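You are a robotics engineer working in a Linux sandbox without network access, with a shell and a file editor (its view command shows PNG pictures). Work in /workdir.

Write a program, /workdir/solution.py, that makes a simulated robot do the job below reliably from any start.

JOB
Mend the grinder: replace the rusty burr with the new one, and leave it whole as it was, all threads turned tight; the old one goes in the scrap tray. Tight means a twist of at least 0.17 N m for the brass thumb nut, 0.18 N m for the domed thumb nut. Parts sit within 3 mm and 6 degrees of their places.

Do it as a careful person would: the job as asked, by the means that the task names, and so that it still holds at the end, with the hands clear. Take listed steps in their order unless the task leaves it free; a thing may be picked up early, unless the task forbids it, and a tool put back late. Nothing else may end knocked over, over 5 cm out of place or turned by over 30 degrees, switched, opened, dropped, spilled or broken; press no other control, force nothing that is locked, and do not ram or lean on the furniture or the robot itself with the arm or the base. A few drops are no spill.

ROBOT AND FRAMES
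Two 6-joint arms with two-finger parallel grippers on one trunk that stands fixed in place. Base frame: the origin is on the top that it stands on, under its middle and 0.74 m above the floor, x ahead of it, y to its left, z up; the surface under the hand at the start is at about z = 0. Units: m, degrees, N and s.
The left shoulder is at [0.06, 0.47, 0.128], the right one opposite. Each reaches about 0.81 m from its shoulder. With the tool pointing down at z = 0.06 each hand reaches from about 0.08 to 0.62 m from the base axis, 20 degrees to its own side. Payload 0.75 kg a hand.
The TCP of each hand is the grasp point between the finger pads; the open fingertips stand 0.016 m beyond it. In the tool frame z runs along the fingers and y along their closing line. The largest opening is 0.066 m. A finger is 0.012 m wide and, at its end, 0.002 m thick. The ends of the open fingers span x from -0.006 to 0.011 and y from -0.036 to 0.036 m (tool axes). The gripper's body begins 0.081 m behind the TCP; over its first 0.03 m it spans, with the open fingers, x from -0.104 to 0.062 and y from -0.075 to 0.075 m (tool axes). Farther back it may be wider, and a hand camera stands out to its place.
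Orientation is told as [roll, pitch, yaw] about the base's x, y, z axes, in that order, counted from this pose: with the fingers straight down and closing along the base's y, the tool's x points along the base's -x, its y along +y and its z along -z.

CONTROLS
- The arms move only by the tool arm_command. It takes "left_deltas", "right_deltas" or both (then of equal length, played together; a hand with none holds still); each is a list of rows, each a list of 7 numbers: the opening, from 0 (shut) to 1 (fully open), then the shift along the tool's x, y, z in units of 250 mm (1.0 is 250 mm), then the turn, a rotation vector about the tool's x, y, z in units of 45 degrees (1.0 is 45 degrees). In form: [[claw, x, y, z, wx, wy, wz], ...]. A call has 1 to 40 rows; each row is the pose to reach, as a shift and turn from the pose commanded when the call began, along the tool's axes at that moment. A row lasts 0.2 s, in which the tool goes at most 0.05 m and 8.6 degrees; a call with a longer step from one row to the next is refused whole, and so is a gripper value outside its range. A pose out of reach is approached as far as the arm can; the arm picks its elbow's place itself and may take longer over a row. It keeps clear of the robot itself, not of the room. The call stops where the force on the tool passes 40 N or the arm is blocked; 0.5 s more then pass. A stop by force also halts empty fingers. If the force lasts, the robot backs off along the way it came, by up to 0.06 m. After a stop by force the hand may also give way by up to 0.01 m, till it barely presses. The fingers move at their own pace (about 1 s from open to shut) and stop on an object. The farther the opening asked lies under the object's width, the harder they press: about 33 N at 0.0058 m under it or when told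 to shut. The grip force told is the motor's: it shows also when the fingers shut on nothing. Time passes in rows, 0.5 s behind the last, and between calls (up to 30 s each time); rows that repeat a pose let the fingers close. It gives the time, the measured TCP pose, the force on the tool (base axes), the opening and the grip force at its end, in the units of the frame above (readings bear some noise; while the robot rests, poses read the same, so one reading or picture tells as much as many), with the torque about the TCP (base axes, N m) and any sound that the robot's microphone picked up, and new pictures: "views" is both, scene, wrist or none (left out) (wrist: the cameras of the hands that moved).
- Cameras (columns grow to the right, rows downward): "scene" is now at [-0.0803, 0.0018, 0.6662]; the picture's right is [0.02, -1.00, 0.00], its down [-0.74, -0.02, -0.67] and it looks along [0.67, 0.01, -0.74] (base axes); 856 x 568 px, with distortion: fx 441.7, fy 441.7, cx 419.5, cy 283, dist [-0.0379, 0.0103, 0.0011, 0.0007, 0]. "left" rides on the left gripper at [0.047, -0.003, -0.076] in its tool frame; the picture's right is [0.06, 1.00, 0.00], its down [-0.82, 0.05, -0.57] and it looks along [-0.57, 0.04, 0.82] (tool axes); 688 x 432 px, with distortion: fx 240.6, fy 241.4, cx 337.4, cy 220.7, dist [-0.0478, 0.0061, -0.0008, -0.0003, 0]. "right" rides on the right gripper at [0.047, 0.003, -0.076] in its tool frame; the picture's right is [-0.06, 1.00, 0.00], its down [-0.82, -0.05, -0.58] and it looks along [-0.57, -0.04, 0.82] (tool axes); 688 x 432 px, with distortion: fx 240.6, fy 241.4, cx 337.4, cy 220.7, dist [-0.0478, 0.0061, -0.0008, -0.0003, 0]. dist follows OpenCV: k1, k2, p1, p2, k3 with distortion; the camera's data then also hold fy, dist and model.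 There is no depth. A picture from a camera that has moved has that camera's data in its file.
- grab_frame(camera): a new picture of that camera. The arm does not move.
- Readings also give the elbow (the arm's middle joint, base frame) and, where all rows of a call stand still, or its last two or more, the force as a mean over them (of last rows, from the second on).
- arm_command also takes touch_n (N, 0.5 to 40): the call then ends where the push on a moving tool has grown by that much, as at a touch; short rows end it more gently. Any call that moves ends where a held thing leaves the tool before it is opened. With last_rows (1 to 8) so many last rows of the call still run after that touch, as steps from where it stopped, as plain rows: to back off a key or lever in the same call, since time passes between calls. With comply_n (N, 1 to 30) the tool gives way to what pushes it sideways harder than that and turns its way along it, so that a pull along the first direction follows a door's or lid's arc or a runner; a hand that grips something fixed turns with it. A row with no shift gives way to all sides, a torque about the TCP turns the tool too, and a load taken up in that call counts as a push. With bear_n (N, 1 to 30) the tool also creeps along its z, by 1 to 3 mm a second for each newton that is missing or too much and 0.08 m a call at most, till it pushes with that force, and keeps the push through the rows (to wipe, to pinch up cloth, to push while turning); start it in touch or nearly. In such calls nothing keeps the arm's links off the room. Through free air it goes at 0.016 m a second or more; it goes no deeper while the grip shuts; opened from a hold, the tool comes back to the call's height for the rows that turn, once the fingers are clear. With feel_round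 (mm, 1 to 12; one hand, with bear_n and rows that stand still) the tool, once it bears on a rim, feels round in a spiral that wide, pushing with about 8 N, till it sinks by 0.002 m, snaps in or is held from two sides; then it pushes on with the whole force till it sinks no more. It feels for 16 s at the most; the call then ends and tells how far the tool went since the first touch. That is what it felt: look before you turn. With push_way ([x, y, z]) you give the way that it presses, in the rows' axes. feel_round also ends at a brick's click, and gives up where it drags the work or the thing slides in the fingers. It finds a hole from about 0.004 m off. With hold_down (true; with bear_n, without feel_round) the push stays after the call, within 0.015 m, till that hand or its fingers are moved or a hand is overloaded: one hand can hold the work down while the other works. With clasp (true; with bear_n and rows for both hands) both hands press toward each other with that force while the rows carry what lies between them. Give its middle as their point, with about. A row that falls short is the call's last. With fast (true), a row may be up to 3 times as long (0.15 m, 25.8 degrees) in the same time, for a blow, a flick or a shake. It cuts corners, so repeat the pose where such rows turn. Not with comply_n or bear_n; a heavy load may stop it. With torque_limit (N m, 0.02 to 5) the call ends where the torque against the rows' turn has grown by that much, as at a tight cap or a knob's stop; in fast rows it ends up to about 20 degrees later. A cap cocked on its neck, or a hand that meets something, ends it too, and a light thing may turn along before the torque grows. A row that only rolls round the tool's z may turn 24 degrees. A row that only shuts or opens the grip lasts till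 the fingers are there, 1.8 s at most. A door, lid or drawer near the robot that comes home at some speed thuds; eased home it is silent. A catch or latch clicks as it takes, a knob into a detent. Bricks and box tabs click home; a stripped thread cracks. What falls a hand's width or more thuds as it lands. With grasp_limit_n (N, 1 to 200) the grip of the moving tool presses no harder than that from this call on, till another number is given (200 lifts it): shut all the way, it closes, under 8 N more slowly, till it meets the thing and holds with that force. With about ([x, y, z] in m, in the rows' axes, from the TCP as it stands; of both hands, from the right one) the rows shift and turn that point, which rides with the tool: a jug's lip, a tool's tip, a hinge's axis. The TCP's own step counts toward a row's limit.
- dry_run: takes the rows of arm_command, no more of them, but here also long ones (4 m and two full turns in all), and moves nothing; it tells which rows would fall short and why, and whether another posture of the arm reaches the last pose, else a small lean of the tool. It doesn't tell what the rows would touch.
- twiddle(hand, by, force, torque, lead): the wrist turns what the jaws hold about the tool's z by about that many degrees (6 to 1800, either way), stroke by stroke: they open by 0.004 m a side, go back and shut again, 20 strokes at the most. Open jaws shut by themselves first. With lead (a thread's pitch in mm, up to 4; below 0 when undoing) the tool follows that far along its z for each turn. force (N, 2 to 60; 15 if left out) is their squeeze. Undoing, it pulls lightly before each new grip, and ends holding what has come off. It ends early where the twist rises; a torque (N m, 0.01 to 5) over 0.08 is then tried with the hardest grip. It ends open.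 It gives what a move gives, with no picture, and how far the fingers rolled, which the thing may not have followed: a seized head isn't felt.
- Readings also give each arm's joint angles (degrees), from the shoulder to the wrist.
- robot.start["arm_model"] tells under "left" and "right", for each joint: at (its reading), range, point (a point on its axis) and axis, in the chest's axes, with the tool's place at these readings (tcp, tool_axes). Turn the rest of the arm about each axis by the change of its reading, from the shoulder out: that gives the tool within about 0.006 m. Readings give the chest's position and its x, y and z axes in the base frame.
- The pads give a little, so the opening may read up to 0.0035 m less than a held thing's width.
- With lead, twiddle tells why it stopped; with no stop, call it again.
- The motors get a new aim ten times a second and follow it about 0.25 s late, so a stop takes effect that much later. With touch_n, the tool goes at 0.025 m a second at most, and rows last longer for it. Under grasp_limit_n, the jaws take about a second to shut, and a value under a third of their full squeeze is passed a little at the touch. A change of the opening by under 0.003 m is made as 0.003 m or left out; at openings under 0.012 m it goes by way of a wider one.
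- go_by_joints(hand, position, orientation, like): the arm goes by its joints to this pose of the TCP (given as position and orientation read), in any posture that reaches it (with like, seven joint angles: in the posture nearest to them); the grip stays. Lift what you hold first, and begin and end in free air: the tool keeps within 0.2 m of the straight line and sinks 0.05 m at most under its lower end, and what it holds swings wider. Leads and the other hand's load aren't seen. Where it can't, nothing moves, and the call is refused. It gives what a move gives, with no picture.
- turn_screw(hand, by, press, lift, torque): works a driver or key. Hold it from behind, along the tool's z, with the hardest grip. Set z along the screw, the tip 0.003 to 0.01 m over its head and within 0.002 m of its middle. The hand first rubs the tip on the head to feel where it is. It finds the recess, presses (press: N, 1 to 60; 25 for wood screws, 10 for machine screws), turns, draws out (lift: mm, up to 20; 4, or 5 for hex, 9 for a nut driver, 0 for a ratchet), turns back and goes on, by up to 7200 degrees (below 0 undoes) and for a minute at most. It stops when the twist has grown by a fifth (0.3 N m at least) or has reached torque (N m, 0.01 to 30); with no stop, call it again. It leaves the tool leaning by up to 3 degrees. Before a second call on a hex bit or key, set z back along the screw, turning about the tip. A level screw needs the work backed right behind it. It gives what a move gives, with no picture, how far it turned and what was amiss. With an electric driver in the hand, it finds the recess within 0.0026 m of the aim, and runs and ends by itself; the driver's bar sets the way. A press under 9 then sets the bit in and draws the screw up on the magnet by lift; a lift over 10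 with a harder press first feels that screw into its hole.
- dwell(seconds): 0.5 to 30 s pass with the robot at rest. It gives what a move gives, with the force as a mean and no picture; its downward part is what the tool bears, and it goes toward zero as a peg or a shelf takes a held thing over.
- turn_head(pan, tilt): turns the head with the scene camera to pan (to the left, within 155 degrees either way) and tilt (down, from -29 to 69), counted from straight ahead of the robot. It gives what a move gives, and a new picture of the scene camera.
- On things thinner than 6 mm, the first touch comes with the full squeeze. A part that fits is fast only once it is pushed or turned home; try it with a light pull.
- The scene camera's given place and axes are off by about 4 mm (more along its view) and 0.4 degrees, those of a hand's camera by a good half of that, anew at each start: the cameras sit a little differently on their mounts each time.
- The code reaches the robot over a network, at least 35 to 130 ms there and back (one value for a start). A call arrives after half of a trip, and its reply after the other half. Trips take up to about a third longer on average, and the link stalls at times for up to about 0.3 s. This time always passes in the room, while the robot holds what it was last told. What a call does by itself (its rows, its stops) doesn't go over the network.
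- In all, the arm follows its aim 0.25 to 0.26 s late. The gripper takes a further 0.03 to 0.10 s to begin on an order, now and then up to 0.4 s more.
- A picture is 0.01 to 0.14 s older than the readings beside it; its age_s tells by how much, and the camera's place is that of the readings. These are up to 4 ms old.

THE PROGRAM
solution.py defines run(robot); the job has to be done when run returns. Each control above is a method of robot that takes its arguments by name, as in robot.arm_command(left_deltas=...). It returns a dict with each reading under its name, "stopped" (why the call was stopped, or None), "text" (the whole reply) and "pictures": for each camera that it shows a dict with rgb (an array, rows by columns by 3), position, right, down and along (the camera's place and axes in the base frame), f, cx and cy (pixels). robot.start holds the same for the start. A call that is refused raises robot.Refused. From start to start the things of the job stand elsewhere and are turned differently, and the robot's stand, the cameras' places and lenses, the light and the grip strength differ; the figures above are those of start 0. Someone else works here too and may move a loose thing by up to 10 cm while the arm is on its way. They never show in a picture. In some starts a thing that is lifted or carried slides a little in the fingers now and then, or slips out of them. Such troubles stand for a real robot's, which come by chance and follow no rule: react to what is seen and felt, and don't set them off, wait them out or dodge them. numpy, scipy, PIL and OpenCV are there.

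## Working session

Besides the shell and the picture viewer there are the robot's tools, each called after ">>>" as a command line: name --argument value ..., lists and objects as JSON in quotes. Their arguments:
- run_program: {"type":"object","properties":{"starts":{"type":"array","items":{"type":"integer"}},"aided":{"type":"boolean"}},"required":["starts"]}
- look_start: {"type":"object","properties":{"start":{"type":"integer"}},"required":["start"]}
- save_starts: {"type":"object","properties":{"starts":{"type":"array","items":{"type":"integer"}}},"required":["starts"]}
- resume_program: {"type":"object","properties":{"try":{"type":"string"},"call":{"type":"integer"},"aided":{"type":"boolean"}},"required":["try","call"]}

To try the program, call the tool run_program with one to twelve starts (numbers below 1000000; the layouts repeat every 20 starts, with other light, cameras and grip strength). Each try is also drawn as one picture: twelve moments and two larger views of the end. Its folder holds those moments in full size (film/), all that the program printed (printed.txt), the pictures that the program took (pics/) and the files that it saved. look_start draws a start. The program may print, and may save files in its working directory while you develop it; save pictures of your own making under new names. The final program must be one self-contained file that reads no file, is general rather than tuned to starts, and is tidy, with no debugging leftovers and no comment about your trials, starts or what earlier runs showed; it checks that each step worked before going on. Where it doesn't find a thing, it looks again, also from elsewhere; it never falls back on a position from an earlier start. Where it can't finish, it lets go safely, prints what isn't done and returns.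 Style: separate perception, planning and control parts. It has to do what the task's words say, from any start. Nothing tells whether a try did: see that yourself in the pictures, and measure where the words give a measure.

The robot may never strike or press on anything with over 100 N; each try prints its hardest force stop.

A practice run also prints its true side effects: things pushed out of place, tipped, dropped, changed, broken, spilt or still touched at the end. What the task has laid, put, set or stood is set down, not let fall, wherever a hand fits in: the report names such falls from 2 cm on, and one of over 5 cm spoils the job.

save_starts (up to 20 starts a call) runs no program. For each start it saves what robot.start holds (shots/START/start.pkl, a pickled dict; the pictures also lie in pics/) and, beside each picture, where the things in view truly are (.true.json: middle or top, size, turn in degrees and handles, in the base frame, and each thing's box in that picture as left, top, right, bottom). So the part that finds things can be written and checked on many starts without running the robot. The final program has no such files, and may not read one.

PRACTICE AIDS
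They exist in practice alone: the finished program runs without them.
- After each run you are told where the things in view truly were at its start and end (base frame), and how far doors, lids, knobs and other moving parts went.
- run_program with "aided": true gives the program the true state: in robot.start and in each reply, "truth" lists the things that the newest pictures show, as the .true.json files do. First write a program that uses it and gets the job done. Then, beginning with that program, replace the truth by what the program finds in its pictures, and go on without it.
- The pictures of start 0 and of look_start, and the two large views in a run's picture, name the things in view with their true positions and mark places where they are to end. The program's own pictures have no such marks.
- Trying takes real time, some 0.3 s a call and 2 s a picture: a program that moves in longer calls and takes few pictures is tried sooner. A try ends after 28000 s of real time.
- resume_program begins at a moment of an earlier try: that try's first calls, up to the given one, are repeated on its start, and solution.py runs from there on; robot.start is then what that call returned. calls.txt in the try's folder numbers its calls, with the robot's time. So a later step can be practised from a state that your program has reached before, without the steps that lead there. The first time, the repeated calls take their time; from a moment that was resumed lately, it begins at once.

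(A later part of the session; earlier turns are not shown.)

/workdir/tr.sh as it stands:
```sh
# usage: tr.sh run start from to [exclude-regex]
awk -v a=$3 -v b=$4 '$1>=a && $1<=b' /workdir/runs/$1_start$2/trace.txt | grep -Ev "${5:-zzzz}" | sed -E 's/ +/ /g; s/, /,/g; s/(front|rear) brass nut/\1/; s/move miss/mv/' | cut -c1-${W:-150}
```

>>> run_program --starts '[3,4,5,7,8,9,10,11,12,13,14,15]' --aided true

```text
start 3: the program ran to its end; ended at 1062 s after 637 calls; force stops 1, the hardest at 40 N; side effects: cm top nut is still touched; picture: runs/016_start3/film.png
truly, at the start (base frame, m): grounds drawer middle [0.271, 0.11, 0.045], turned -90.0 degrees; burr middle [0.219, 0.27, 0.03], turned 121.0 degrees; iron hopper middle [0.295, 0.11, 0.124], turned -90.0 degrees; crank middle [0.295, 0.067, 0.169], turned -90.0 degrees; brass thumb nut middle [0.238, 0.167, 0.109], turned -90.0 degrees; brass thumb nut middle [0.352, 0.053, 0.109], turned -90.0 degrees; domed thumb nut middle [0.295, 0.11, 0.173], turned -90.0 degrees; rusty burr middle [0.295, 0.11, 0.115], turned -90.0 degrees; scrap top [0.28, -0.315, 0.004], turned -90.0 degrees; coffee grinder middle [0.295, 0.11, 0.092], turned -90.0 degrees; grinder parts board middle [0.355, 0.11, 0.006], turned -90.0 degrees; scrap tray middle [0.28, -0.315, 0.011], turned -90.0 degrees; grinder leaflet middle [0.662, 0.121, 0.133], turned -90.0 degrees
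truly, at the end (base frame, m): grounds drawer middle [0.272, 0.109, 0.045], turned -90.0 degrees; burr middle [0.296, 0.109, 0.115], turned 106.0 degrees; iron hopper middle [0.296, 0.108, 0.124], turned 90.0 degrees; crank middle [0.295, 0.064, 0.164], turned -90.0 degrees; brass thumb nut middle [0.239, 0.166, 0.109], turned 24.0 degrees; brass thumb nut middle [0.353, 0.052, 0.109], turned 67.0 degrees; domed thumb nut middle [0.296, 0.109, 0.181], turned -100.0 degrees; rusty burr middle [0.272, -0.315, 0.022], turned 60.0 degrees; scrap top [0.28, -0.315, 0.004], turned -90.0 degrees; coffee grinder middle [0.296, 0.109, 0.092], turned -90.0 degrees; grinder parts board middle [0.355, 0.11, 0.006], turned -90.0 degrees; scrap tray middle [0.28, -0.315, 0.011], turned -90.0 degrees; grinder leaflet middle [0.662, 0.121, 0.133], turned -90.0 degrees
the hopper slipped out of the hand
FAILED at call 637 Trouble('the left arm stopped in row 1 (left hand): the force on the tool passed its limit at 40 N (the readings are from after the stop); the command
cpu 89

start 4: the program ran to its end; ended at 672 s after 423 calls; force stops 0; side effects: none; picture: runs/016_start4/film.png
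truly, at the start (base frame, m): grounds drawer middle [0.271, 0.06, 0.045], turned -90.0 degrees; burr middle [0.352, 0.191, 0.03], turned -55.0 degrees; iron hopper middle [0.295, 0.06, 0.124], turned -90.0 degrees; crank middle [0.295, 0.017, 0.169], turned -90.0 degrees; brass thumb nut middle [0.238, 0.117, 0.109], turned -90.0 degrees; brass thumb nut middle [0.352, 0.003, 0.109], turned -90.0 degrees; domed thumb nut middle [0.295, 0.06, 0.173], turned -90.0 degrees; rusty burr middle [0.295, 0.06, 0.115], turned -90.0 degrees; scrap top [0.28, -0.365, 0.004], turned -90.0 degrees; coffee grinder middle [0.295, 0.06, 0.092], turned -90.0 degrees; grinder parts board middle [0.355, 0.06, 0.006], turned -90.0 degrees; scrap tray middle [0.28, -0.365, 0.011], turned -90.0 degrees; grinder leaflet middle [0.644, 0.061, 0.133], turned -92.0 degrees
truly, at the end (base frame, m): grounds drawer middle [0.271, 0.06, 0.045], turned -90.0 degrees; burr middle [0.295, 0.06, 0.115], turned -15.0 degrees; iron hopper middle [0.295, 0.059, 0.124], turned -90.0 degrees; crank middle [0.444, 0.192, 0.03], turned -90.0 degrees; brass thumb nut middle [0.423, 0.299, 0.02], turned 55.0 degrees; brass thumb nut middle [0.412, 0.355, 0.02], turned 22.0 degrees; domed thumb nut middle [0.262, 0.214, 0.022], turned -49.0 degrees; rusty burr middle [0.282, -0.364, 0.022], turned -120.0 degrees; scrap top [0.28, -0.365, 0.004], turned -90.0 degrees; coffee grinder middle [0.295, 0.06, 0.092], turned -90.0 degrees; grinder parts board middle [0.355, 0.06, 0.006], turned -90.0 degrees; scrap tray middle [0.28, -0.365, 0.011], turned -90.0 degrees; grinder leaflet middle [0.644, 0.061, 0.133], turned -92.0 degrees
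FAILED at call 423 Trouble('the rear brass nut cannot be reached')
cpu 59

start 5: the program ran to its end; ended at 898 s after 552 calls; force stops 0; side effects: none; picture: runs/016_start5/film.png
truly, at the start (base frame, m): grounds drawer middle [0.271, 0.06, 0.045], turned -90.0 degrees; burr middle [0.261, 0.228, 0.03], turned -107.0 degrees; iron hopper middle [0.295, 0.06, 0.124], turned -90.0 degrees; crank middle [0.295, 0.017, 0.169], turned -90.0 degrees; brass thumb nut middle [0.238, 0.117, 0.109], turned -90.0 degrees; brass thumb nut middle [0.352, 0.003, 0.109], turned -90.0 degrees; domed thumb nut middle [0.295, 0.06, 0.173], turned -90.0 degrees; rusty burr middle [0.295, 0.06, 0.115], turned -90.0 degrees; scrap top [0.28, -0.365, 0.004], turned -90.0 degrees; coffee grinder middle [0.295, 0.06, 0.092], turned -90.0 degrees; grinder parts board middle [0.355, 0.06, 0.006], turned -90.0 degrees; scrap tray middle [0.28, -0.365, 0.011], turned -90.0 degrees
truly, at the end (base frame, m): grounds drawer middle [0.269, 0.057, 0.045], turned -94.0 degrees; burr middle [0.292, 0.054, 0.115], turned -124.0 degrees; iron hopper middle [0.292, 0.055, 0.124], turned -94.0 degrees; crank middle [0.442, 0.101, 0.03], turned -90.0 degrees; brass thumb nut middle [0.299, 0.388, 0.02], turned 21.0 degrees; brass thumb nut middle [0.345, -0.006, 0.109], turned -44.0 degrees; domed thumb nut middle [0.265, 0.317, 0.022], turned 14.0 degrees; rusty burr middle [0.282, -0.359, 0.022], turned -118.0 degrees; scrap top [0.28, -0.365, 0.004], turned -90.0 degrees; coffee grinder middle [0.292, 0.055, 0.092], turned -94.0 degrees; grinder parts board middle [0.355, 0.06, 0.006], turned -90.0 degrees; grinder leaflet middle [0.676, 0.1, 0.133], turned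 -90.0 degrees; scrap tray middle [0.28, -0.365, 0.011], turned -90.0 degrees
FAILED at call 552 Trouble('the rear brass nut does not sit right')
cpu 60

start 7: the program ran to its end; ended at 164 s after 80 calls; force stops 0; side effects: cm crank is still touched; picture: runs/016_start7/film.png
truly, at the start (base frame, m): grounds drawer middle [0.271, 0.06, 0.045], turned -90.0 degrees; burr middle [0.297, 0.22, 0.03], turned 137.0 degrees; iron hopper middle [0.295, 0.06, 0.124], turned -90.0 degrees; crank middle [0.295, 0.017, 0.169], turned -90.0 degrees; brass thumb nut middle [0.238, 0.117, 0.109], turned -90.0 degrees; brass thumb nut middle [0.352, 0.003, 0.109], turned -90.0 degrees; domed thumb nut middle [0.295, 0.06, 0.173], turned -90.0 degrees; rusty burr middle [0.295, 0.06, 0.115], turned -90.0 degrees; scrap top [0.28, -0.365, 0.004], turned -90.0 degrees; coffee grinder middle [0.295, 0.06, 0.092], turned -90.0 degrees; grinder parts board middle [0.355, 0.06, 0.006], turned -90.0 degrees; scrap tray middle [0.28, -0.365, 0.011], turned -90.0 degrees
truly, at the end (base frame, m): grounds drawer middle [0.271, 0.06, 0.045], turned -90.0 degrees; burr middle [0.297, 0.22, 0.03], turned 137.0 degrees; iron hopper middle [0.295, 0.06, 0.124], turned -90.0 degrees; crank middle [0.295, 0.015, 0.199], turned -89.0 degrees; brass thumb nut middle [0.238, 0.117, 0.109], turned -90.0 degrees; brass thumb nut middle [0.352, 0.003, 0.109], turned -90.0 degrees; domed thumb nut middle [0.261, 0.3, 0.022], turned 177.0 degrees; rusty burr middle [0.295, 0.06, 0.115], turned -90.0 degrees; scrap top [0.28, -0.365, 0.004], turned -90.0 degrees; coffee grinder middle [0.295, 0.06, 0.092], turned -90.0 degrees; grinder parts board middle [0.355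, 0.06, 0.006], turned -90.0 degrees; scrap tray middle [0.28, -0.365, 0.011], turned -90.0 degrees; grinder leaflet middle [0.657, 0.135, 0.133], turned -89.0 degrees
FAILED at call 80 Trouble('there is no way to put the crank down')
cpu 27

start 8: the program ran to its end; ended at 1159 s after 708 calls; force stops 0; side effects: none; picture: runs/016_start8/film.png
truly, at the start (base frame, m): grounds drawer middle [0.271, 0.11, 0.045], turned -90.0 degrees; burr middle [0.222, 0.313, 0.03], turned -9.0 degrees; iron hopper middle [0.295, 0.11, 0.124], turned -90.0 degrees; crank middle [0.295, 0.067, 0.169], turned -90.0 degrees; brass thumb nut middle [0.238, 0.167, 0.109], turned -90.0 degrees; brass thumb nut middle [0.352, 0.053, 0.109], turned -90.0 degrees; domed thumb nut middle [0.295, 0.11, 0.173], turned -90.0 degrees; rusty burr middle [0.295, 0.11, 0.115], turned -90.0 degrees; scrap top [0.28, -0.315, 0.004], turned -90.0 degrees; coffee grinder middle [0.295, 0.11, 0.092], turned -90.0 degrees; grinder parts board middle [0.355, 0.11, 0.006], turned -90.0 degrees; scrap tray middle [0.28, -0.315, 0.011], turned -90.0 degrees; grinder leaflet middle [0.667, 0.065, 0.133], turned -88.0 degrees
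truly, at the end (base frame, m): grounds drawer middle [0.272, 0.111, 0.045], turned -90.0 degrees; burr middle [0.296, 0.111, 0.115], turned -15.0 degrees; iron hopper middle [0.295, 0.111, 0.124], turned -91.0 degrees; crank middle [0.295, 0.068, 0.169], turned -90.0 degrees; brass thumb nut middle [0.238, 0.168, 0.109], turned 35.0 degrees; brass thumb nut middle [0.352, 0.054, 0.109], turned 13.0 degrees; domed thumb nut middle [0.295, 0.111, 0.173], turned -120.0 degrees; rusty burr middle [0.278, -0.313, 0.022], turned -151.0 degrees; scrap top [0.28, -0.315, 0.004], turned -90.0 degrees; scrap tray middle [0.28, -0.315, 0.011], turned -90.0 degrees; coffee grinder middle [0.295, 0.111, 0.092], turned -90.0 degrees
DONE
cpu 82

start 9: the program ran to its end; ended at 414 s after 205 calls; force stops 0; side effects: none; picture: runs/016_start9/film.png
truly, at the start (base frame, m): grounds drawer middle [0.271, 0.06, 0.045], turned -90.0 degrees; burr middle [0.317, 0.231, 0.03], turned -106.0 degrees; iron hopper middle [0.295, 0.06, 0.124], turned -90.0 degrees; crank middle [0.295, 0.017, 0.169], turned -90.0 degrees; brass thumb nut middle [0.238, 0.117, 0.109], turned -90.0 degrees; brass thumb nut middle [0.352, 0.003, 0.109], turned -90.0 degrees; domed thumb nut middle [0.295, 0.06, 0.173], turned -90.0 degrees; rusty burr middle [0.295, 0.06, 0.115], turned -90.0 degrees; scrap top [0.28, -0.365, 0.004], turned -90.0 degrees; coffee grinder middle [0.295, 0.06, 0.092], turned -90.0 degrees; grinder parts board middle [0.355, 0.06, 0.006], turned -90.0 degrees; scrap tray middle [0.28, -0.365, 0.011], turned -90.0 degrees
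truly, at the end (base frame, m): grounds drawer middle [0.272, 0.06, 0.045], turned -90.0 degrees; iron hopper middle [0.295, 0.06, 0.124], turned -90.0 degrees; crank middle [0.289, 0.359, 0.03], turned -1.0 degrees; brass thumb nut middle [0.352, 0.003, 0.109], turned -90.0 degrees; domed thumb nut middle [0.245, 0.28, 0.022], turned 175.0 degrees; rusty burr middle [0.295, 0.06, 0.115], turned -90.0 degrees; scrap top [0.28, -0.365, 0.004], turned -90.0 degrees; coffee grinder middle [0.295, 0.06, 0.092], turned -90.0 degrees; grinder parts board middle [0.355, 0.06, 0.006], turned -90.0 degrees; scrap tray middle [0.28, -0.365, 0.011], turned -90.0 degrees
the rear brass nut is not at its place
FAILED at call 205 Trouble('the rear brass nut was not found')
cpu 45

start 10: the program ran to its end; ended at 1232 s after 788 calls; force stops 0; side effects: none; picture: runs/016_start10/film.png
truly, at the start (base frame, m): grounds drawer middle [0.271, 0.06, 0.045], turned -90.0 degrees; burr middle [0.337, 0.204, 0.03], turned 71.0 degrees; iron hopper middle [0.295, 0.06, 0.124], turned -90.0 degrees; crank middle [0.295, 0.017, 0.169], turned -90.0 degrees; brass thumb nut middle [0.238, 0.117, 0.109], turned -90.0 degrees; brass thumb nut middle [0.352, 0.003, 0.109], turned -90.0 degrees; domed thumb nut middle [0.295, 0.06, 0.173], turned -90.0 degrees; rusty burr middle [0.295, 0.06, 0.115], turned -90.0 degrees; scrap top [0.28, -0.365, 0.004], turned -90.0 degrees; coffee grinder middle [0.295, 0.06, 0.092], turned -90.0 degrees; grinder parts board middle [0.355, 0.06, 0.006], turned -90.0 degrees; scrap tray middle [0.28, -0.365, 0.011], turned -90.0 degrees
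truly, at the end (base frame, m): grounds drawer middle [0.271, 0.059, 0.045], turned -91.0 degrees; burr middle [0.295, 0.058, 0.115], turned 84.0 degrees; iron hopper middle [0.295, 0.058, 0.124], turned -92.0 degrees; crank middle [0.295, 0.016, 0.169], turned -90.0 degrees; brass thumb nut middle [0.239, 0.116, 0.109], turned -9.0 degrees; brass thumb nut middle [0.351, 0.001, 0.109], turned -93.0 degrees; domed thumb nut middle [0.295, 0.058, 0.173], turned -123.0 degrees; rusty burr middle [0.287, -0.36, 0.022], turned -119.0 degrees; scrap top [0.28, -0.365, 0.004], turned -90.0 degrees; scrap tray middle [0.28, -0.365, 0.011], turned -90.0 degrees
DONE
cpu 78

start 11: the program ran to its end; ended at 130 s after 49 calls; force stops 0; side effects: cm top nut is still touched; picture: runs/016_start11/film.png
truly, at the start (base frame, m): grounds drawer middle [0.271, 0.06, 0.045], turned -90.0 degrees; burr middle [0.32, 0.22, 0.03], turned -80.0 degrees; iron hopper middle [0.295, 0.06, 0.124], turned -90.0 degrees; crank middle [0.295, 0.017, 0.169], turned -90.0 degrees; brass thumb nut middle [0.238, 0.117, 0.109], turned -90.0 degrees; brass thumb nut middle [0.352, 0.003, 0.109], turned -90.0 degrees; domed thumb nut middle [0.295, 0.06, 0.173], turned -90.0 degrees; rusty burr middle [0.295, 0.06, 0.115], turned -90.0 degrees; scrap top [0.28, -0.365, 0.004], turned -90.0 degrees; coffee grinder middle [0.295, 0.06, 0.092], turned -90.0 degrees; grinder parts board middle [0.355, 0.06, 0.006], turned -90.0 degrees; scrap tray middle [0.28, -0.365, 0.011], turned -90.0 degrees; grinder leaflet middle [0.649, 0.027, 0.133], turned -87.0 degrees
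truly, at the end (base frame, m): grounds drawer middle [0.272, 0.06, 0.045], turned -90.0 degrees; burr middle [0.32, 0.22, 0.03], turned -80.0 degrees; iron hopper middle [0.295, 0.06, 0.124], turned -90.0 degrees; crank middle [0.296, 0.015, 0.163], turned -89.0 degrees; brass thumb nut middle [0.238, 0.117, 0.109], turned -90.0 degrees; brass thumb nut middle [0.352, 0.003, 0.109], turned -90.0 degrees; domed thumb nut middle [0.294, 0.062, 0.196], turned -110.0 degrees; rusty burr middle [0.295, 0.06, 0.115], turned -90.0 degrees; scrap top [0.28, -0.365, 0.004], turned -90.0 degrees; coffee grinder middle [0.295, 0.06, 0.092], turned -90.0 degrees; grinder parts board middle [0.355, 0.06, 0.006], turned -90.0 degrees; scrap tray middle [0.28, -0.365, 0.011], turned -90.0 degrees; grinder leaflet middle [0.649, 0.027, 0.133], turned -87.0 degrees
FAILED at call 49 Trouble('there is no way to put the domed nut down')
cpu 40

start 12: the program ran to its end; ended at 502 s after 247 calls; force stops 0; side effects: cm nut1 is still touched; picture: runs/016_start12/film.png
truly, at the start (base frame, m): grounds drawer middle [0.271, 0.06, 0.045], turned -90.0 degrees; burr middle [0.324, 0.201, 0.03], turned 150.0 degrees; iron hopper middle [0.295, 0.06, 0.124], turned -90.0 degrees; crank middle [0.295, 0.017, 0.169], turned -90.0 degrees; brass thumb nut middle [0.238, 0.117, 0.109], turned -90.0 degrees; brass thumb nut middle [0.352, 0.003, 0.109], turned -90.0 degrees; domed thumb nut middle [0.295, 0.06, 0.173], turned -90.0 degrees; rusty burr middle [0.295, 0.06, 0.115], turned -90.0 degrees; scrap top [0.28, -0.365, 0.004], turned -90.0 degrees; coffee grinder middle [0.295, 0.06, 0.092], turned -90.0 degrees; grinder parts board middle [0.355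, 0.06, 0.006], turned -90.0 degrees; grinder leaflet middle [0.642, 0.069, 0.133], turned -87.0 degrees; scrap tray middle [0.28, -0.365, 0.011], turned -90.0 degrees
truly, at the end (base frame, m): grounds drawer middle [0.272, 0.06, 0.045], turned -90.0 degrees; burr middle [0.324, 0.201, 0.03], turned 150.0 degrees; iron hopper middle [0.296, 0.061, 0.124], turned -89.0 degrees; crank middle [0.461, 0.108, 0.03], turned -89.0 degrees; brass thumb nut middle [0.24, 0.218, 0.02], turned 139.0 degrees; brass thumb nut middle [0.356, 0.005, 0.133], turned 54.0 degrees; domed thumb nut middle [0.422, 0.213, 0.022], turned -154.0 degrees; rusty burr middle [0.295, 0.06, 0.115], turned -90.0 degrees; scrap top [0.28, -0.365, 0.004], turned -90.0 degrees; coffee grinder middle [0.295, 0.06, 0.092], turned -90.0 degrees; grinder parts board middle [0.355, 0.06, 0.006], turned -90.0 degrees; grinder leaflet middle [0.642, 0.069, 0.133], turned -87.0 degrees; scrap tray middle [0.28, -0.365, 0.011], turned -90.0 degrees
FAILED at call 247 Trouble('there is no way to put the rear brass nut down')
cpu 64

start 13: the program ran to its end; ended at 166 s after 64 calls; force stops 0; side effects: none; picture: runs/016_start13/film.png
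truly, at the start (base frame, m): grounds drawer middle [0.271, 0.01, 0.045], turned -90.0 degrees; burr middle [0.303, 0.198, 0.03], turned 136.0 degrees; iron hopper middle [0.295, 0.01, 0.124], turned -90.0 degrees; crank middle [0.295, -0.033, 0.169], turned -90.0 degrees; brass thumb nut middle [0.238, 0.067, 0.109], turned -90.0 degrees; brass thumb nut middle [0.352, -0.047, 0.109], turned -90.0 degrees; domed thumb nut middle [0.295, 0.01, 0.173], turned -90.0 degrees; rusty burr middle [0.295, 0.01, 0.115], turned -90.0 degrees; scrap top [0.28, -0.415, 0.004], turned -90.0 degrees; coffee grinder middle [0.295, 0.01, 0.092], turned -90.0 degrees; scrap tray middle [0.28, -0.415, 0.011], turned -90.0 degrees; grinder parts board middle [0.355, 0.01, 0.006], turned -90.0 degrees
truly, at the end (base frame, m): grounds drawer middle [0.272, 0.01, 0.045], turned -90.0 degrees; burr middle [0.303, 0.198, 0.03], turned 136.0 degrees; iron hopper middle [0.295, 0.01, 0.124], turned -90.0 degrees; crank middle [0.296, -0.035, 0.163], turned -89.0 degrees; brass thumb nut middle [0.238, 0.067, 0.109], turned -90.0 degrees; brass thumb nut middle [0.352, -0.047, 0.109], turned -90.0 degrees; domed thumb nut middle [0.272, 0.006, 0.122], turned 82.0 degrees; scrap top [0.28, -0.415, 0.004], turned -90.0 degrees; coffee grinder middle [0.295, 0.01, 0.092], turned -90.0 degrees; grinder parts board middle [0.355, 0.01, 0.006], turned -90.0 degrees; scrap tray middle [0.28, -0.415, 0.011], turned -90.0 degrees
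the domed nut has come off its thread
FAILED at call 64 Trouble('the domed nut was not found')
cpu 24

start 14: the program ran to its end; ended at 388 s after 185 calls; force stops 0; side effects: cm base was pushed out of place; picture: runs/016_start14/film.png
truly, at the start (base frame, m): grounds drawer middle [0.271, 0.06, 0.045], turned -90.0 degrees; burr middle [0.212, 0.237, 0.03], turned 142.0 degrees; iron hopper middle [0.295, 0.06, 0.124], turned -90.0 degrees; crank middle [0.295, 0.017, 0.169], turned -90.0 degrees; brass thumb nut middle [0.238, 0.117, 0.109], turned -90.0 degrees; brass thumb nut middle [0.352, 0.003, 0.109], turned -90.0 degrees; domed thumb nut middle [0.295, 0.06, 0.173], turned -90.0 degrees; rusty burr middle [0.295, 0.06, 0.115], turned -90.0 degrees; scrap top [0.28, -0.365, 0.004], turned -90.0 degrees; coffee grinder middle [0.295, 0.06, 0.092], turned -90.0 degrees; grinder parts board middle [0.355, 0.06, 0.006], turned -90.0 degrees; scrap tray middle [0.28, -0.365, 0.011], turned -90.0 degrees
truly, at the end (base frame, m): grounds drawer middle [0.301, 0.199, 0.045], turned -152.0 degrees; burr middle [0.212, 0.245, 0.03], turned 142.0 degrees; iron hopper middle [0.311, 0.179, 0.124], turned -152.0 degrees; crank middle [0.384, 0.379, 0.03], turned 10.0 degrees; brass thumb nut middle [0.291, 0.369, 0.02], turned 42.0 degrees; brass thumb nut middle [0.288, 0.102, 0.109], turned -152.0 degrees; domed thumb nut middle [0.228, 0.338, 0.022], turned 177.0 degrees; rusty burr middle [0.311, 0.178, 0.115], turned -150.0 degrees; scrap top [0.28, -0.365, 0.004], turned -90.0 degrees; coffee grinder middle [0.311, 0.179, 0.092], turned -152.0 degrees; grinder parts board middle [0.355, 0.067, 0.006], turned -90.0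 degrees; scrap tray middle [0.28, -0.365, 0.011], turned -90.0 degrees; grinder leaflet middle [0.671, -0.017, 0.133], turned -89.0 degrees
the rear brass nut is not at its place
the hopper slipped out of the hand
FAILED at call 185 Trouble('the left arm stopped in row 8 (left hand): the held thing left the tool; the commanded pose is now the measured one')
cpu 43

start 15: the program ran to its end; ended at 468 s after 229 calls; force stops 0; side effects: cm nut1 is still touched; picture: runs/016_start15/film.png
truly, at the start (base frame, m): grounds drawer middle [0.271, 0.06, 0.045], turned -90.0 degrees; burr middle [0.281, -0.087, 0.03], turned -71.0 degrees; iron hopper middle [0.295, 0.06, 0.124], turned -90.0 degrees; crank middle [0.295, 0.017, 0.169], turned -90.0 degrees; brass thumb nut middle [0.238, 0.117, 0.109], turned -90.0 degrees; brass thumb nut middle [0.352, 0.003, 0.109], turned -90.0 degrees; domed thumb nut middle [0.295, 0.06, 0.173], turned -90.0 degrees; rusty burr middle [0.295, 0.06, 0.115], turned -90.0 degrees; scrap top [0.28, -0.365, 0.004], turned -90.0 degrees; coffee grinder middle [0.295, 0.06, 0.092], turned -90.0 degrees; grinder parts board middle [0.355, 0.06, 0.006], turned -90.0 degrees; scrap tray middle [0.28, -0.365, 0.011], turned -90.0 degrees; grinder leaflet middle [0.646, 0.017, 0.133], turned -88.0 degrees
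truly, at the end (base frame, m): grounds drawer middle [0.272, 0.06, 0.045], turned -90.0 degrees; burr middle [0.281, -0.087, 0.03], turned -71.0 degrees; iron hopper middle [0.295, 0.06, 0.124], turned -90.0 degrees; crank middle [0.462, 0.109, 0.03], turned -90.0 degrees; brass thumb nut middle [0.424, 0.293, 0.02], turned 38.0 degrees; brass thumb nut middle [0.352, 0.004, 0.135], turned 60.0 degrees; domed thumb nut middle [0.425, 0.212, 0.022], turned -156.0 degrees; rusty burr middle [0.295, 0.06, 0.115], turned -90.0 degrees; scrap top [0.28, -0.365, 0.004], turned -90.0 degrees; coffee grinder middle [0.295, 0.06, 0.092], turned -90.0 degrees; grinder parts board middle [0.355, 0.06, 0.006], turned -90.0 degrees; grinder leaflet middle [0.646, 0.017, 0.133], turned -88.0 degrees; scrap tray middle [0.28, -0.365, 0.011], turned -90.0 degrees
FAILED at call 229 Trouble('there is no way to put the rear brass nut down')
cpu 58
```

```bash
cd /workdir; f() { sh tr.sh 016 $1 $2 $3 "$4" | sed -E 's/ Tz [-0-9.]+//'; }; echo == 9; W=130 f 9 172 190 "move miss"; echo == 14; W=130 f 14 160 176 "move miss"; echo == 13; W=150 f 13 38 52 " fix "
```

```text
== 9
178 lowered 0.5 p [239.5,219.9,29.9] F [-0.6,0.9,14.1] w 24.5/33
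182 sight front True 0.78/56#0 [239.6,219.2,13.5] TRUE d=[-3,0,2] tilt 0 yaw -72.0
182 BRING rear aside t 345.9
182 TAKE rear right lean 0 t 345.9
183 travel left miss [0.2,0.7,-1.2] q [1.0,-28.0,105.0,-2.0,102.0,-0.0] p [260.0,470.6,288.8] F [0.8,-0.8,-3.4] w 34.4/0
185 travel right miss [-0.7,-2.2,-7.9] q [57.0,46.0,35.0,0.0,101.0,-117.0] p [349.0,0.2,135.1] F [-4.5,-8.5,-2.6] w 34.9/
186 fix [-2.8,-1.8,0.9] [-1.1,-0.7,0.3] 0.76 136
186 sight rear False 0.21/13#0 [0.0,0.0,0.0] TRUE d=[-2,-1,0] tilt 0 yaw -90.0
187 fix [0.3,0.4,0.7] [0.2,-0.1,-0.0] 0.71 131
187 sight rear False 0.22/14#0 [0.0,0.0,0.0] TRUE d=[-2,-1,0] tilt 0 yaw -90.0
187 FIND rear [349.7,2.4,101.0] t 363.1
188 travel right miss [3.5,-1.9,-1.8] q [-3.0,-28.0,105.0,2.0,104.0,-4.0] p [263.7,-471.9,288.2] F [2.6,0.5,2.4] w 34.9/0
189 guesses rear [('0.51',[539.0,-69.0,-0.0],0),('0.49',[551.0,50.0,-1.0],0),('0.47',[536.0,-101.0,0.0],0),('0.44',[325.0,388.0,13
190 travel left miss [-0.2,1.7,-4.1] q [47.0,12.0,86.0,11.0,67.0,-48.0] p [352.4,112.3,177.0] F [-4.6,3.8,-2.5] w 34.4/0
== 14
161 sight front True 0.83/60#0 [300.9,360.0,16.6] TRUE d=[11,-2,5] tilt 0 yaw 42.0
161 BRING rear aside t 338.2
161 TAKE rear right lean 0 t 338.2
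162 travel left miss [0.6,-0.1,-0.2] q [-1.0,-31.0,109.0,3.0,101.0,3.0] p [260.3,469.9,289.8] F [0.1,-0.5,-3.4] w 34.4/0
164 travel right miss [3.5,-1.3,-3.0] q [57.0,45.0,36.0,1.0,100.0,-117.0] p [359.1,-7.2,140.0] F [-2.2,-4.4,-0.5] w 35.2/
165 fix [-0.8,-1.4,1.3] [-0.7,-1.0,0.2] 0.65 128
165 sight rear False 0.14/10#0 [0.0,0.0,0.0] TRUE d=[4,-9,0] tilt 0 yaw -90.0
166 fix [-0.1,0.0,-0.0] [-0.0,-0.1,-0.0] 0.66 128
166 sight rear False 0.15/11#0 [0.0,0.0,0.0] TRUE d=[4,-9,0] tilt 0 yaw -90.0
166 FIND rear [355.6,-5.9,101.0] t 354.1
167 travel right miss [-0.6,-2.4,-1.0] q [-2.0,-29.0,105.0,3.0,104.0,-3.0] p [259.4,-472.5,289.0] F [3.1,-0.1,2.7] w 35.2/
168 guesses rear [('0.84',[292.0,349.0,12.0],0),('0.83',[229.0,318.0,12.0],0),('0.73',[347.0,350.0,13.0],0),('0.49',[491.0,-291.0,
169 travel left miss [0.4,-0.1,2.9] q [27.0,-16.0,133.0,2.0,61.0,0.0] p [290.9,352.5,100.9] F [0.4,-0.4,2.4] w 34.4/0
170 sight rear True 0.40/17#0 [294.4,350.1,12.4] TRUE d=[4,-12,0] tilt 0 yaw 42.0
170 BRING hopper aside t 367.5
170 TAKE hopper left lean 0 t 367.5
172 travel left miss [2.8,0.5,-5.4] q [60.0,24.0,61.0,2.0,95.0,-27.0] p [301.6,51.8,203.6] F [-3.7,5.2,-2.5] w 31.4/0
173 fix [0.1,-3.4,2.4] [-0.6,-0.0,0.0] 0.85 213
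173 sight hopper True 0.71/134#0 [-0.1,-0.0,0.4] [-0.0,0.0,-0.0] TRUE d=[4,-9,0] tilt 0 yaw -90.0
== 13
38 roll 12 -180.0 p [301.9,5.1,191.7] F [4.5,-10.1,1.9] w 37.0/0 yaw -152
39 sight domed nut True 0.95/76#0 [0.2,0.1,6.1] TRUE d=[7,-5,0] tilt 0 yaw -112.0
44 roll 6 -180.0 p [302.4,3.9,191.0] F [0.2,-2.0,-0.8] w 37.5/0 yaw -152
45 sight domed nut False 0.19/15#0 [0.2,0.1,6.6] TRUE d=[30,-1,58] tilt 79 yaw 82.0 at [0.272,0.006,0.122]
46 sight domed nut False 0.21/17#0 [0.2,0.1,6.6] TRUE d=[30,-1,58] tilt 79 yaw 82.0 at [0.272,0.006,0.122]
46 FIND domed nut [302.0,4.7,169.6] t 120.7
48 travel left miss [2.5,1.2,0.5] q [0.0,-30.0,108.0,-3.0,103.0,2.0] p [262.6,471.3,290.5] F [3.3,-0.3,2.0] w 37.5/0
49 guesses domed nut [('0.50',[499.0,-338.0,10.0],0),('0.48',[317.0,-375.0,0.0],0),('0.47',[499.0,341.0,12.0],0),('0.44',[288.0,-403.0,-0.0],0)] TRUE 
50 travel left miss [-1.5,3.7,-4.3] q [49.0,4.0,111.0,23.0,48.0,-54.0] p [303.2,106.0,126.6] F [-3.0,3.8,-0.6] w 37.5/0
51 guesses domed nut [('0.40',[552.0,-40.0,1.0],0),('0.38',[548.0,-20.0,-0.0],0),('0.36',[493.0,-23.0,12.0],0),('0.36',[548.0,20.0,-1.0],0)] TRUE d=[2
52 travel left miss [1.5,-1.4,-1.9] q [49.0,26.0,70.0,-0.0,71.0,-9.0] p [413.9,59.9,150.1] F [-4.6,5.3,-2.0] w 37.5/0
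```

```bash
cd /workdir; f() { sh tr.sh 016 $1 $2 $3 "$4"; }; echo == 3; W=150 f 3 622 637 "xxx" | head -24; echo == 5; grep -n "BRING rear brass nut seat" runs/016_start5/trace.txt; W=130 f 5 528 552 "move miss" | head -30; for s in 7 11 12 15; do grep " load " runs/016_start$s/trace.txt | tail -1 | sed -E 's/ +/ /g; s/, /,/g'; done
```

```text
== 3
622 mv [0.2,-0.6,0.1] p [239.6,360.2,62.6] F [0.2,-0.3,2.8] Tz 0.04 w 36.7/0
623 sight domed nut True 0.82/66#0 [239.6,360.5,18.3] TRUE d=[6,-1,6] tilt 0 yaw -163.0
624 mv [-0.5,0.7,-0.5] p [239.0,361.2,38.9] F [-0.2,-0.3,1.9] Tz 0.02 w 36.7/0
625 sight domed nut True 0.84/67#0 [239.6,360.9,17.6] TRUE d=[6,-1,6] tilt 0 yaw -163.0
628 mv [-1.1,-0.2,-2.1] p [238.5,361.9,56.2] F [-0.2,0.5,-3.9] Tz 0.03 w 25.3/33
629 load 0.94/44#0 H [-0.5,-0.1,18.9] rel [-63.6,253.5,-125.7] [1.3,-0.0,119.8] TRUE d=[6,0,6] tilt 0 yaw -164.0
631 travel left miss [0.5,-0.9,4.4] q [58.0,13.0,76.0,1.0,88.0,93.0] p [301.8,106.8,208.3] F [0.1,-0.5,2.4] Tz 0.0 w 25.3/33
632 fix [-1.0,0.3,0.4] [-0.1,-0.0,0.1] 0.93 135
632 load 0.87/41#0 H [-0.5,0.0,18.7] rel [-0.4,-0.5,27.0] [-0.2,-0.1,-175.9] TRUE d=[5,-1,1] tilt 1 yaw -100.0
634 fix [-0.1,-0.1,-0.1] [-0.0,-0.0,-0.0] 0.93 136
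634 load 0.85/40#0 H [-0.5,-0.1,18.5] rel [-0.1,-0.2,17.0] [-0.8,-1.0,-175.8] TRUE d=[6,-1,1] tilt 1 yaw -100.0
635 mv [0.1,-0.9,-3.4] p [301.7,106.8,192.6] F [-0.2,-0.5,0.1] Tz 0.04 w 25.3/33
636 mv [0.2,-0.7,-1.2] p [301.8,107.0,192.3] F [2.9,-3.6,0.9] Tz 0.01 w 25.3/33
637 >> stops so far: 1,the hardest at 40 N | stopped in row 1 (left hand): the force on the tool passed its limit at 40 N (the readings are from after
637 Traceback (most recent call last):
== 5
392:442 BRING rear brass nut seat t 705.8
532 roll 3 75.0 p [349.3,2.1,118.9] F [-4.9,-5.9,-9.0] Tz 0.06 w 23.1/33 yaw 99
534 roll 2 -74.70627347346368 p [350.4,0.4,118.2] F [-0.6,0.1,-2.8] Tz 0.0 w 34.3/0 yaw 173
535 roll 3 75.0 p [349.9,-1.4,120.6] F [1.4,1.4,-0.4] Tz 0.02 w 24.8/33 yaw 98
537 roll 2 -74.99719213043892 p [351.1,0.3,120.7] F [0.2,-1.3,-2.1] Tz 0.0 w 34.7/0 yaw 173
538 >> stopped in row 5 (right hand): the torque grew by the amount asked; the commanded pose is now the measured one
538 roll 3 75.0 p [353.0,-3.4,120.5] F [-4.8,-7.7,0.1] Tz -0.13 w 23.1/32 yaw 153
539 roll 3 2.0 p [352.9,-3.3,120.4] F [-2.6,-4.5,-1.0] Tz 0.12 w 23.1/33 yaw 153
540 roll 3 2.0 p [352.9,-3.3,120.4] F [-2.7,-3.4,0.1] Tz 0.15 w 23.1/32 yaw 151
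541 roll 3 2.0 p [352.7,-3.4,120.5] F [-5.0,-8.1,-0.2] Tz 0.12 w 23.1/33 yaw 149
542 roll 3 2.0 p [352.8,-3.4,120.5] F [-1.5,-2.9,-0.4] Tz 0.23 w 23.1/33 yaw 148
543 roll 3 2.0 p [353.0,-3.6,120.5] F [-1.6,-2.4,1.7] Tz 0.26 w 23.1/33 yaw 146
544 roll 3 2.0 p [353.0,-3.6,120.5] F [0.8,0.3,3.9] Tz 0.27 w 23.1/33 yaw 144
545 roll 3 2.0 p [353.1,-3.7,120.5] F [-1.4,-1.8,2.1] Tz 0.27 w 23.1/33 yaw 142
546 roll 3 2.0 p [353.1,-3.8,120.5] F [-1.8,-4.3,0.3] Tz 0.29 w 23.1/33 yaw 140
547 roll 3 2.0 p [353.1,-3.7,120.5] F [-3.1,-6.8,0.1] Tz 0.26 w 23.1/33 yaw 138
548 roll 3 2.0 p [353.0,-3.7,120.5] F [-2.7,-5.7,0.1] Tz 0.34 w 23.1/33 yaw 136
549 roll 3 2.0 p [353.1,-4.0,120.5] F [-0.8,-4.3,0.0] Tz 0.36 w 23.1/33 yaw 134
552 fix [1.6,1.5,0.2] [0.4,-0.2,-0.2] 0.49 75
552 sight rear False 0.14/10#0 [0.1,-0.2,0.4] TRUE d=[7,8,0] tilt 0 yaw -44.0
552 Traceback (most recent call last):
80 load 0.79/81#0 H [0.7,-0.0,16.4] rel [-0.9,0.6,37.2] [9.3,0.4,0.9] TRUE d=[-1,-1,0] tilt 9 yaw -89.0
49 load 0.85/39#1 H [-0.7,0.2,16.4] rel [-1.7,1.6,23.9] [-3.1,0.7,-179.5] TRUE d=[-2,6,1] tilt 0 yaw -110.0
247 load 0.17/9#2 H [-1.4,3.5,16.1] rel [2.1,5.0,25.4] [-0.0,-0.5,75.1] TRUE d=[1,6,1] tilt 1 yaw 54.0
229 load 0.73/33#1 H [-0.8,0.0,14.3] rel [0.1,0.5,26.8] [0.1,-0.4,75.0] TRUE d=[3,5,1] tilt 1 yaw 60.0
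```

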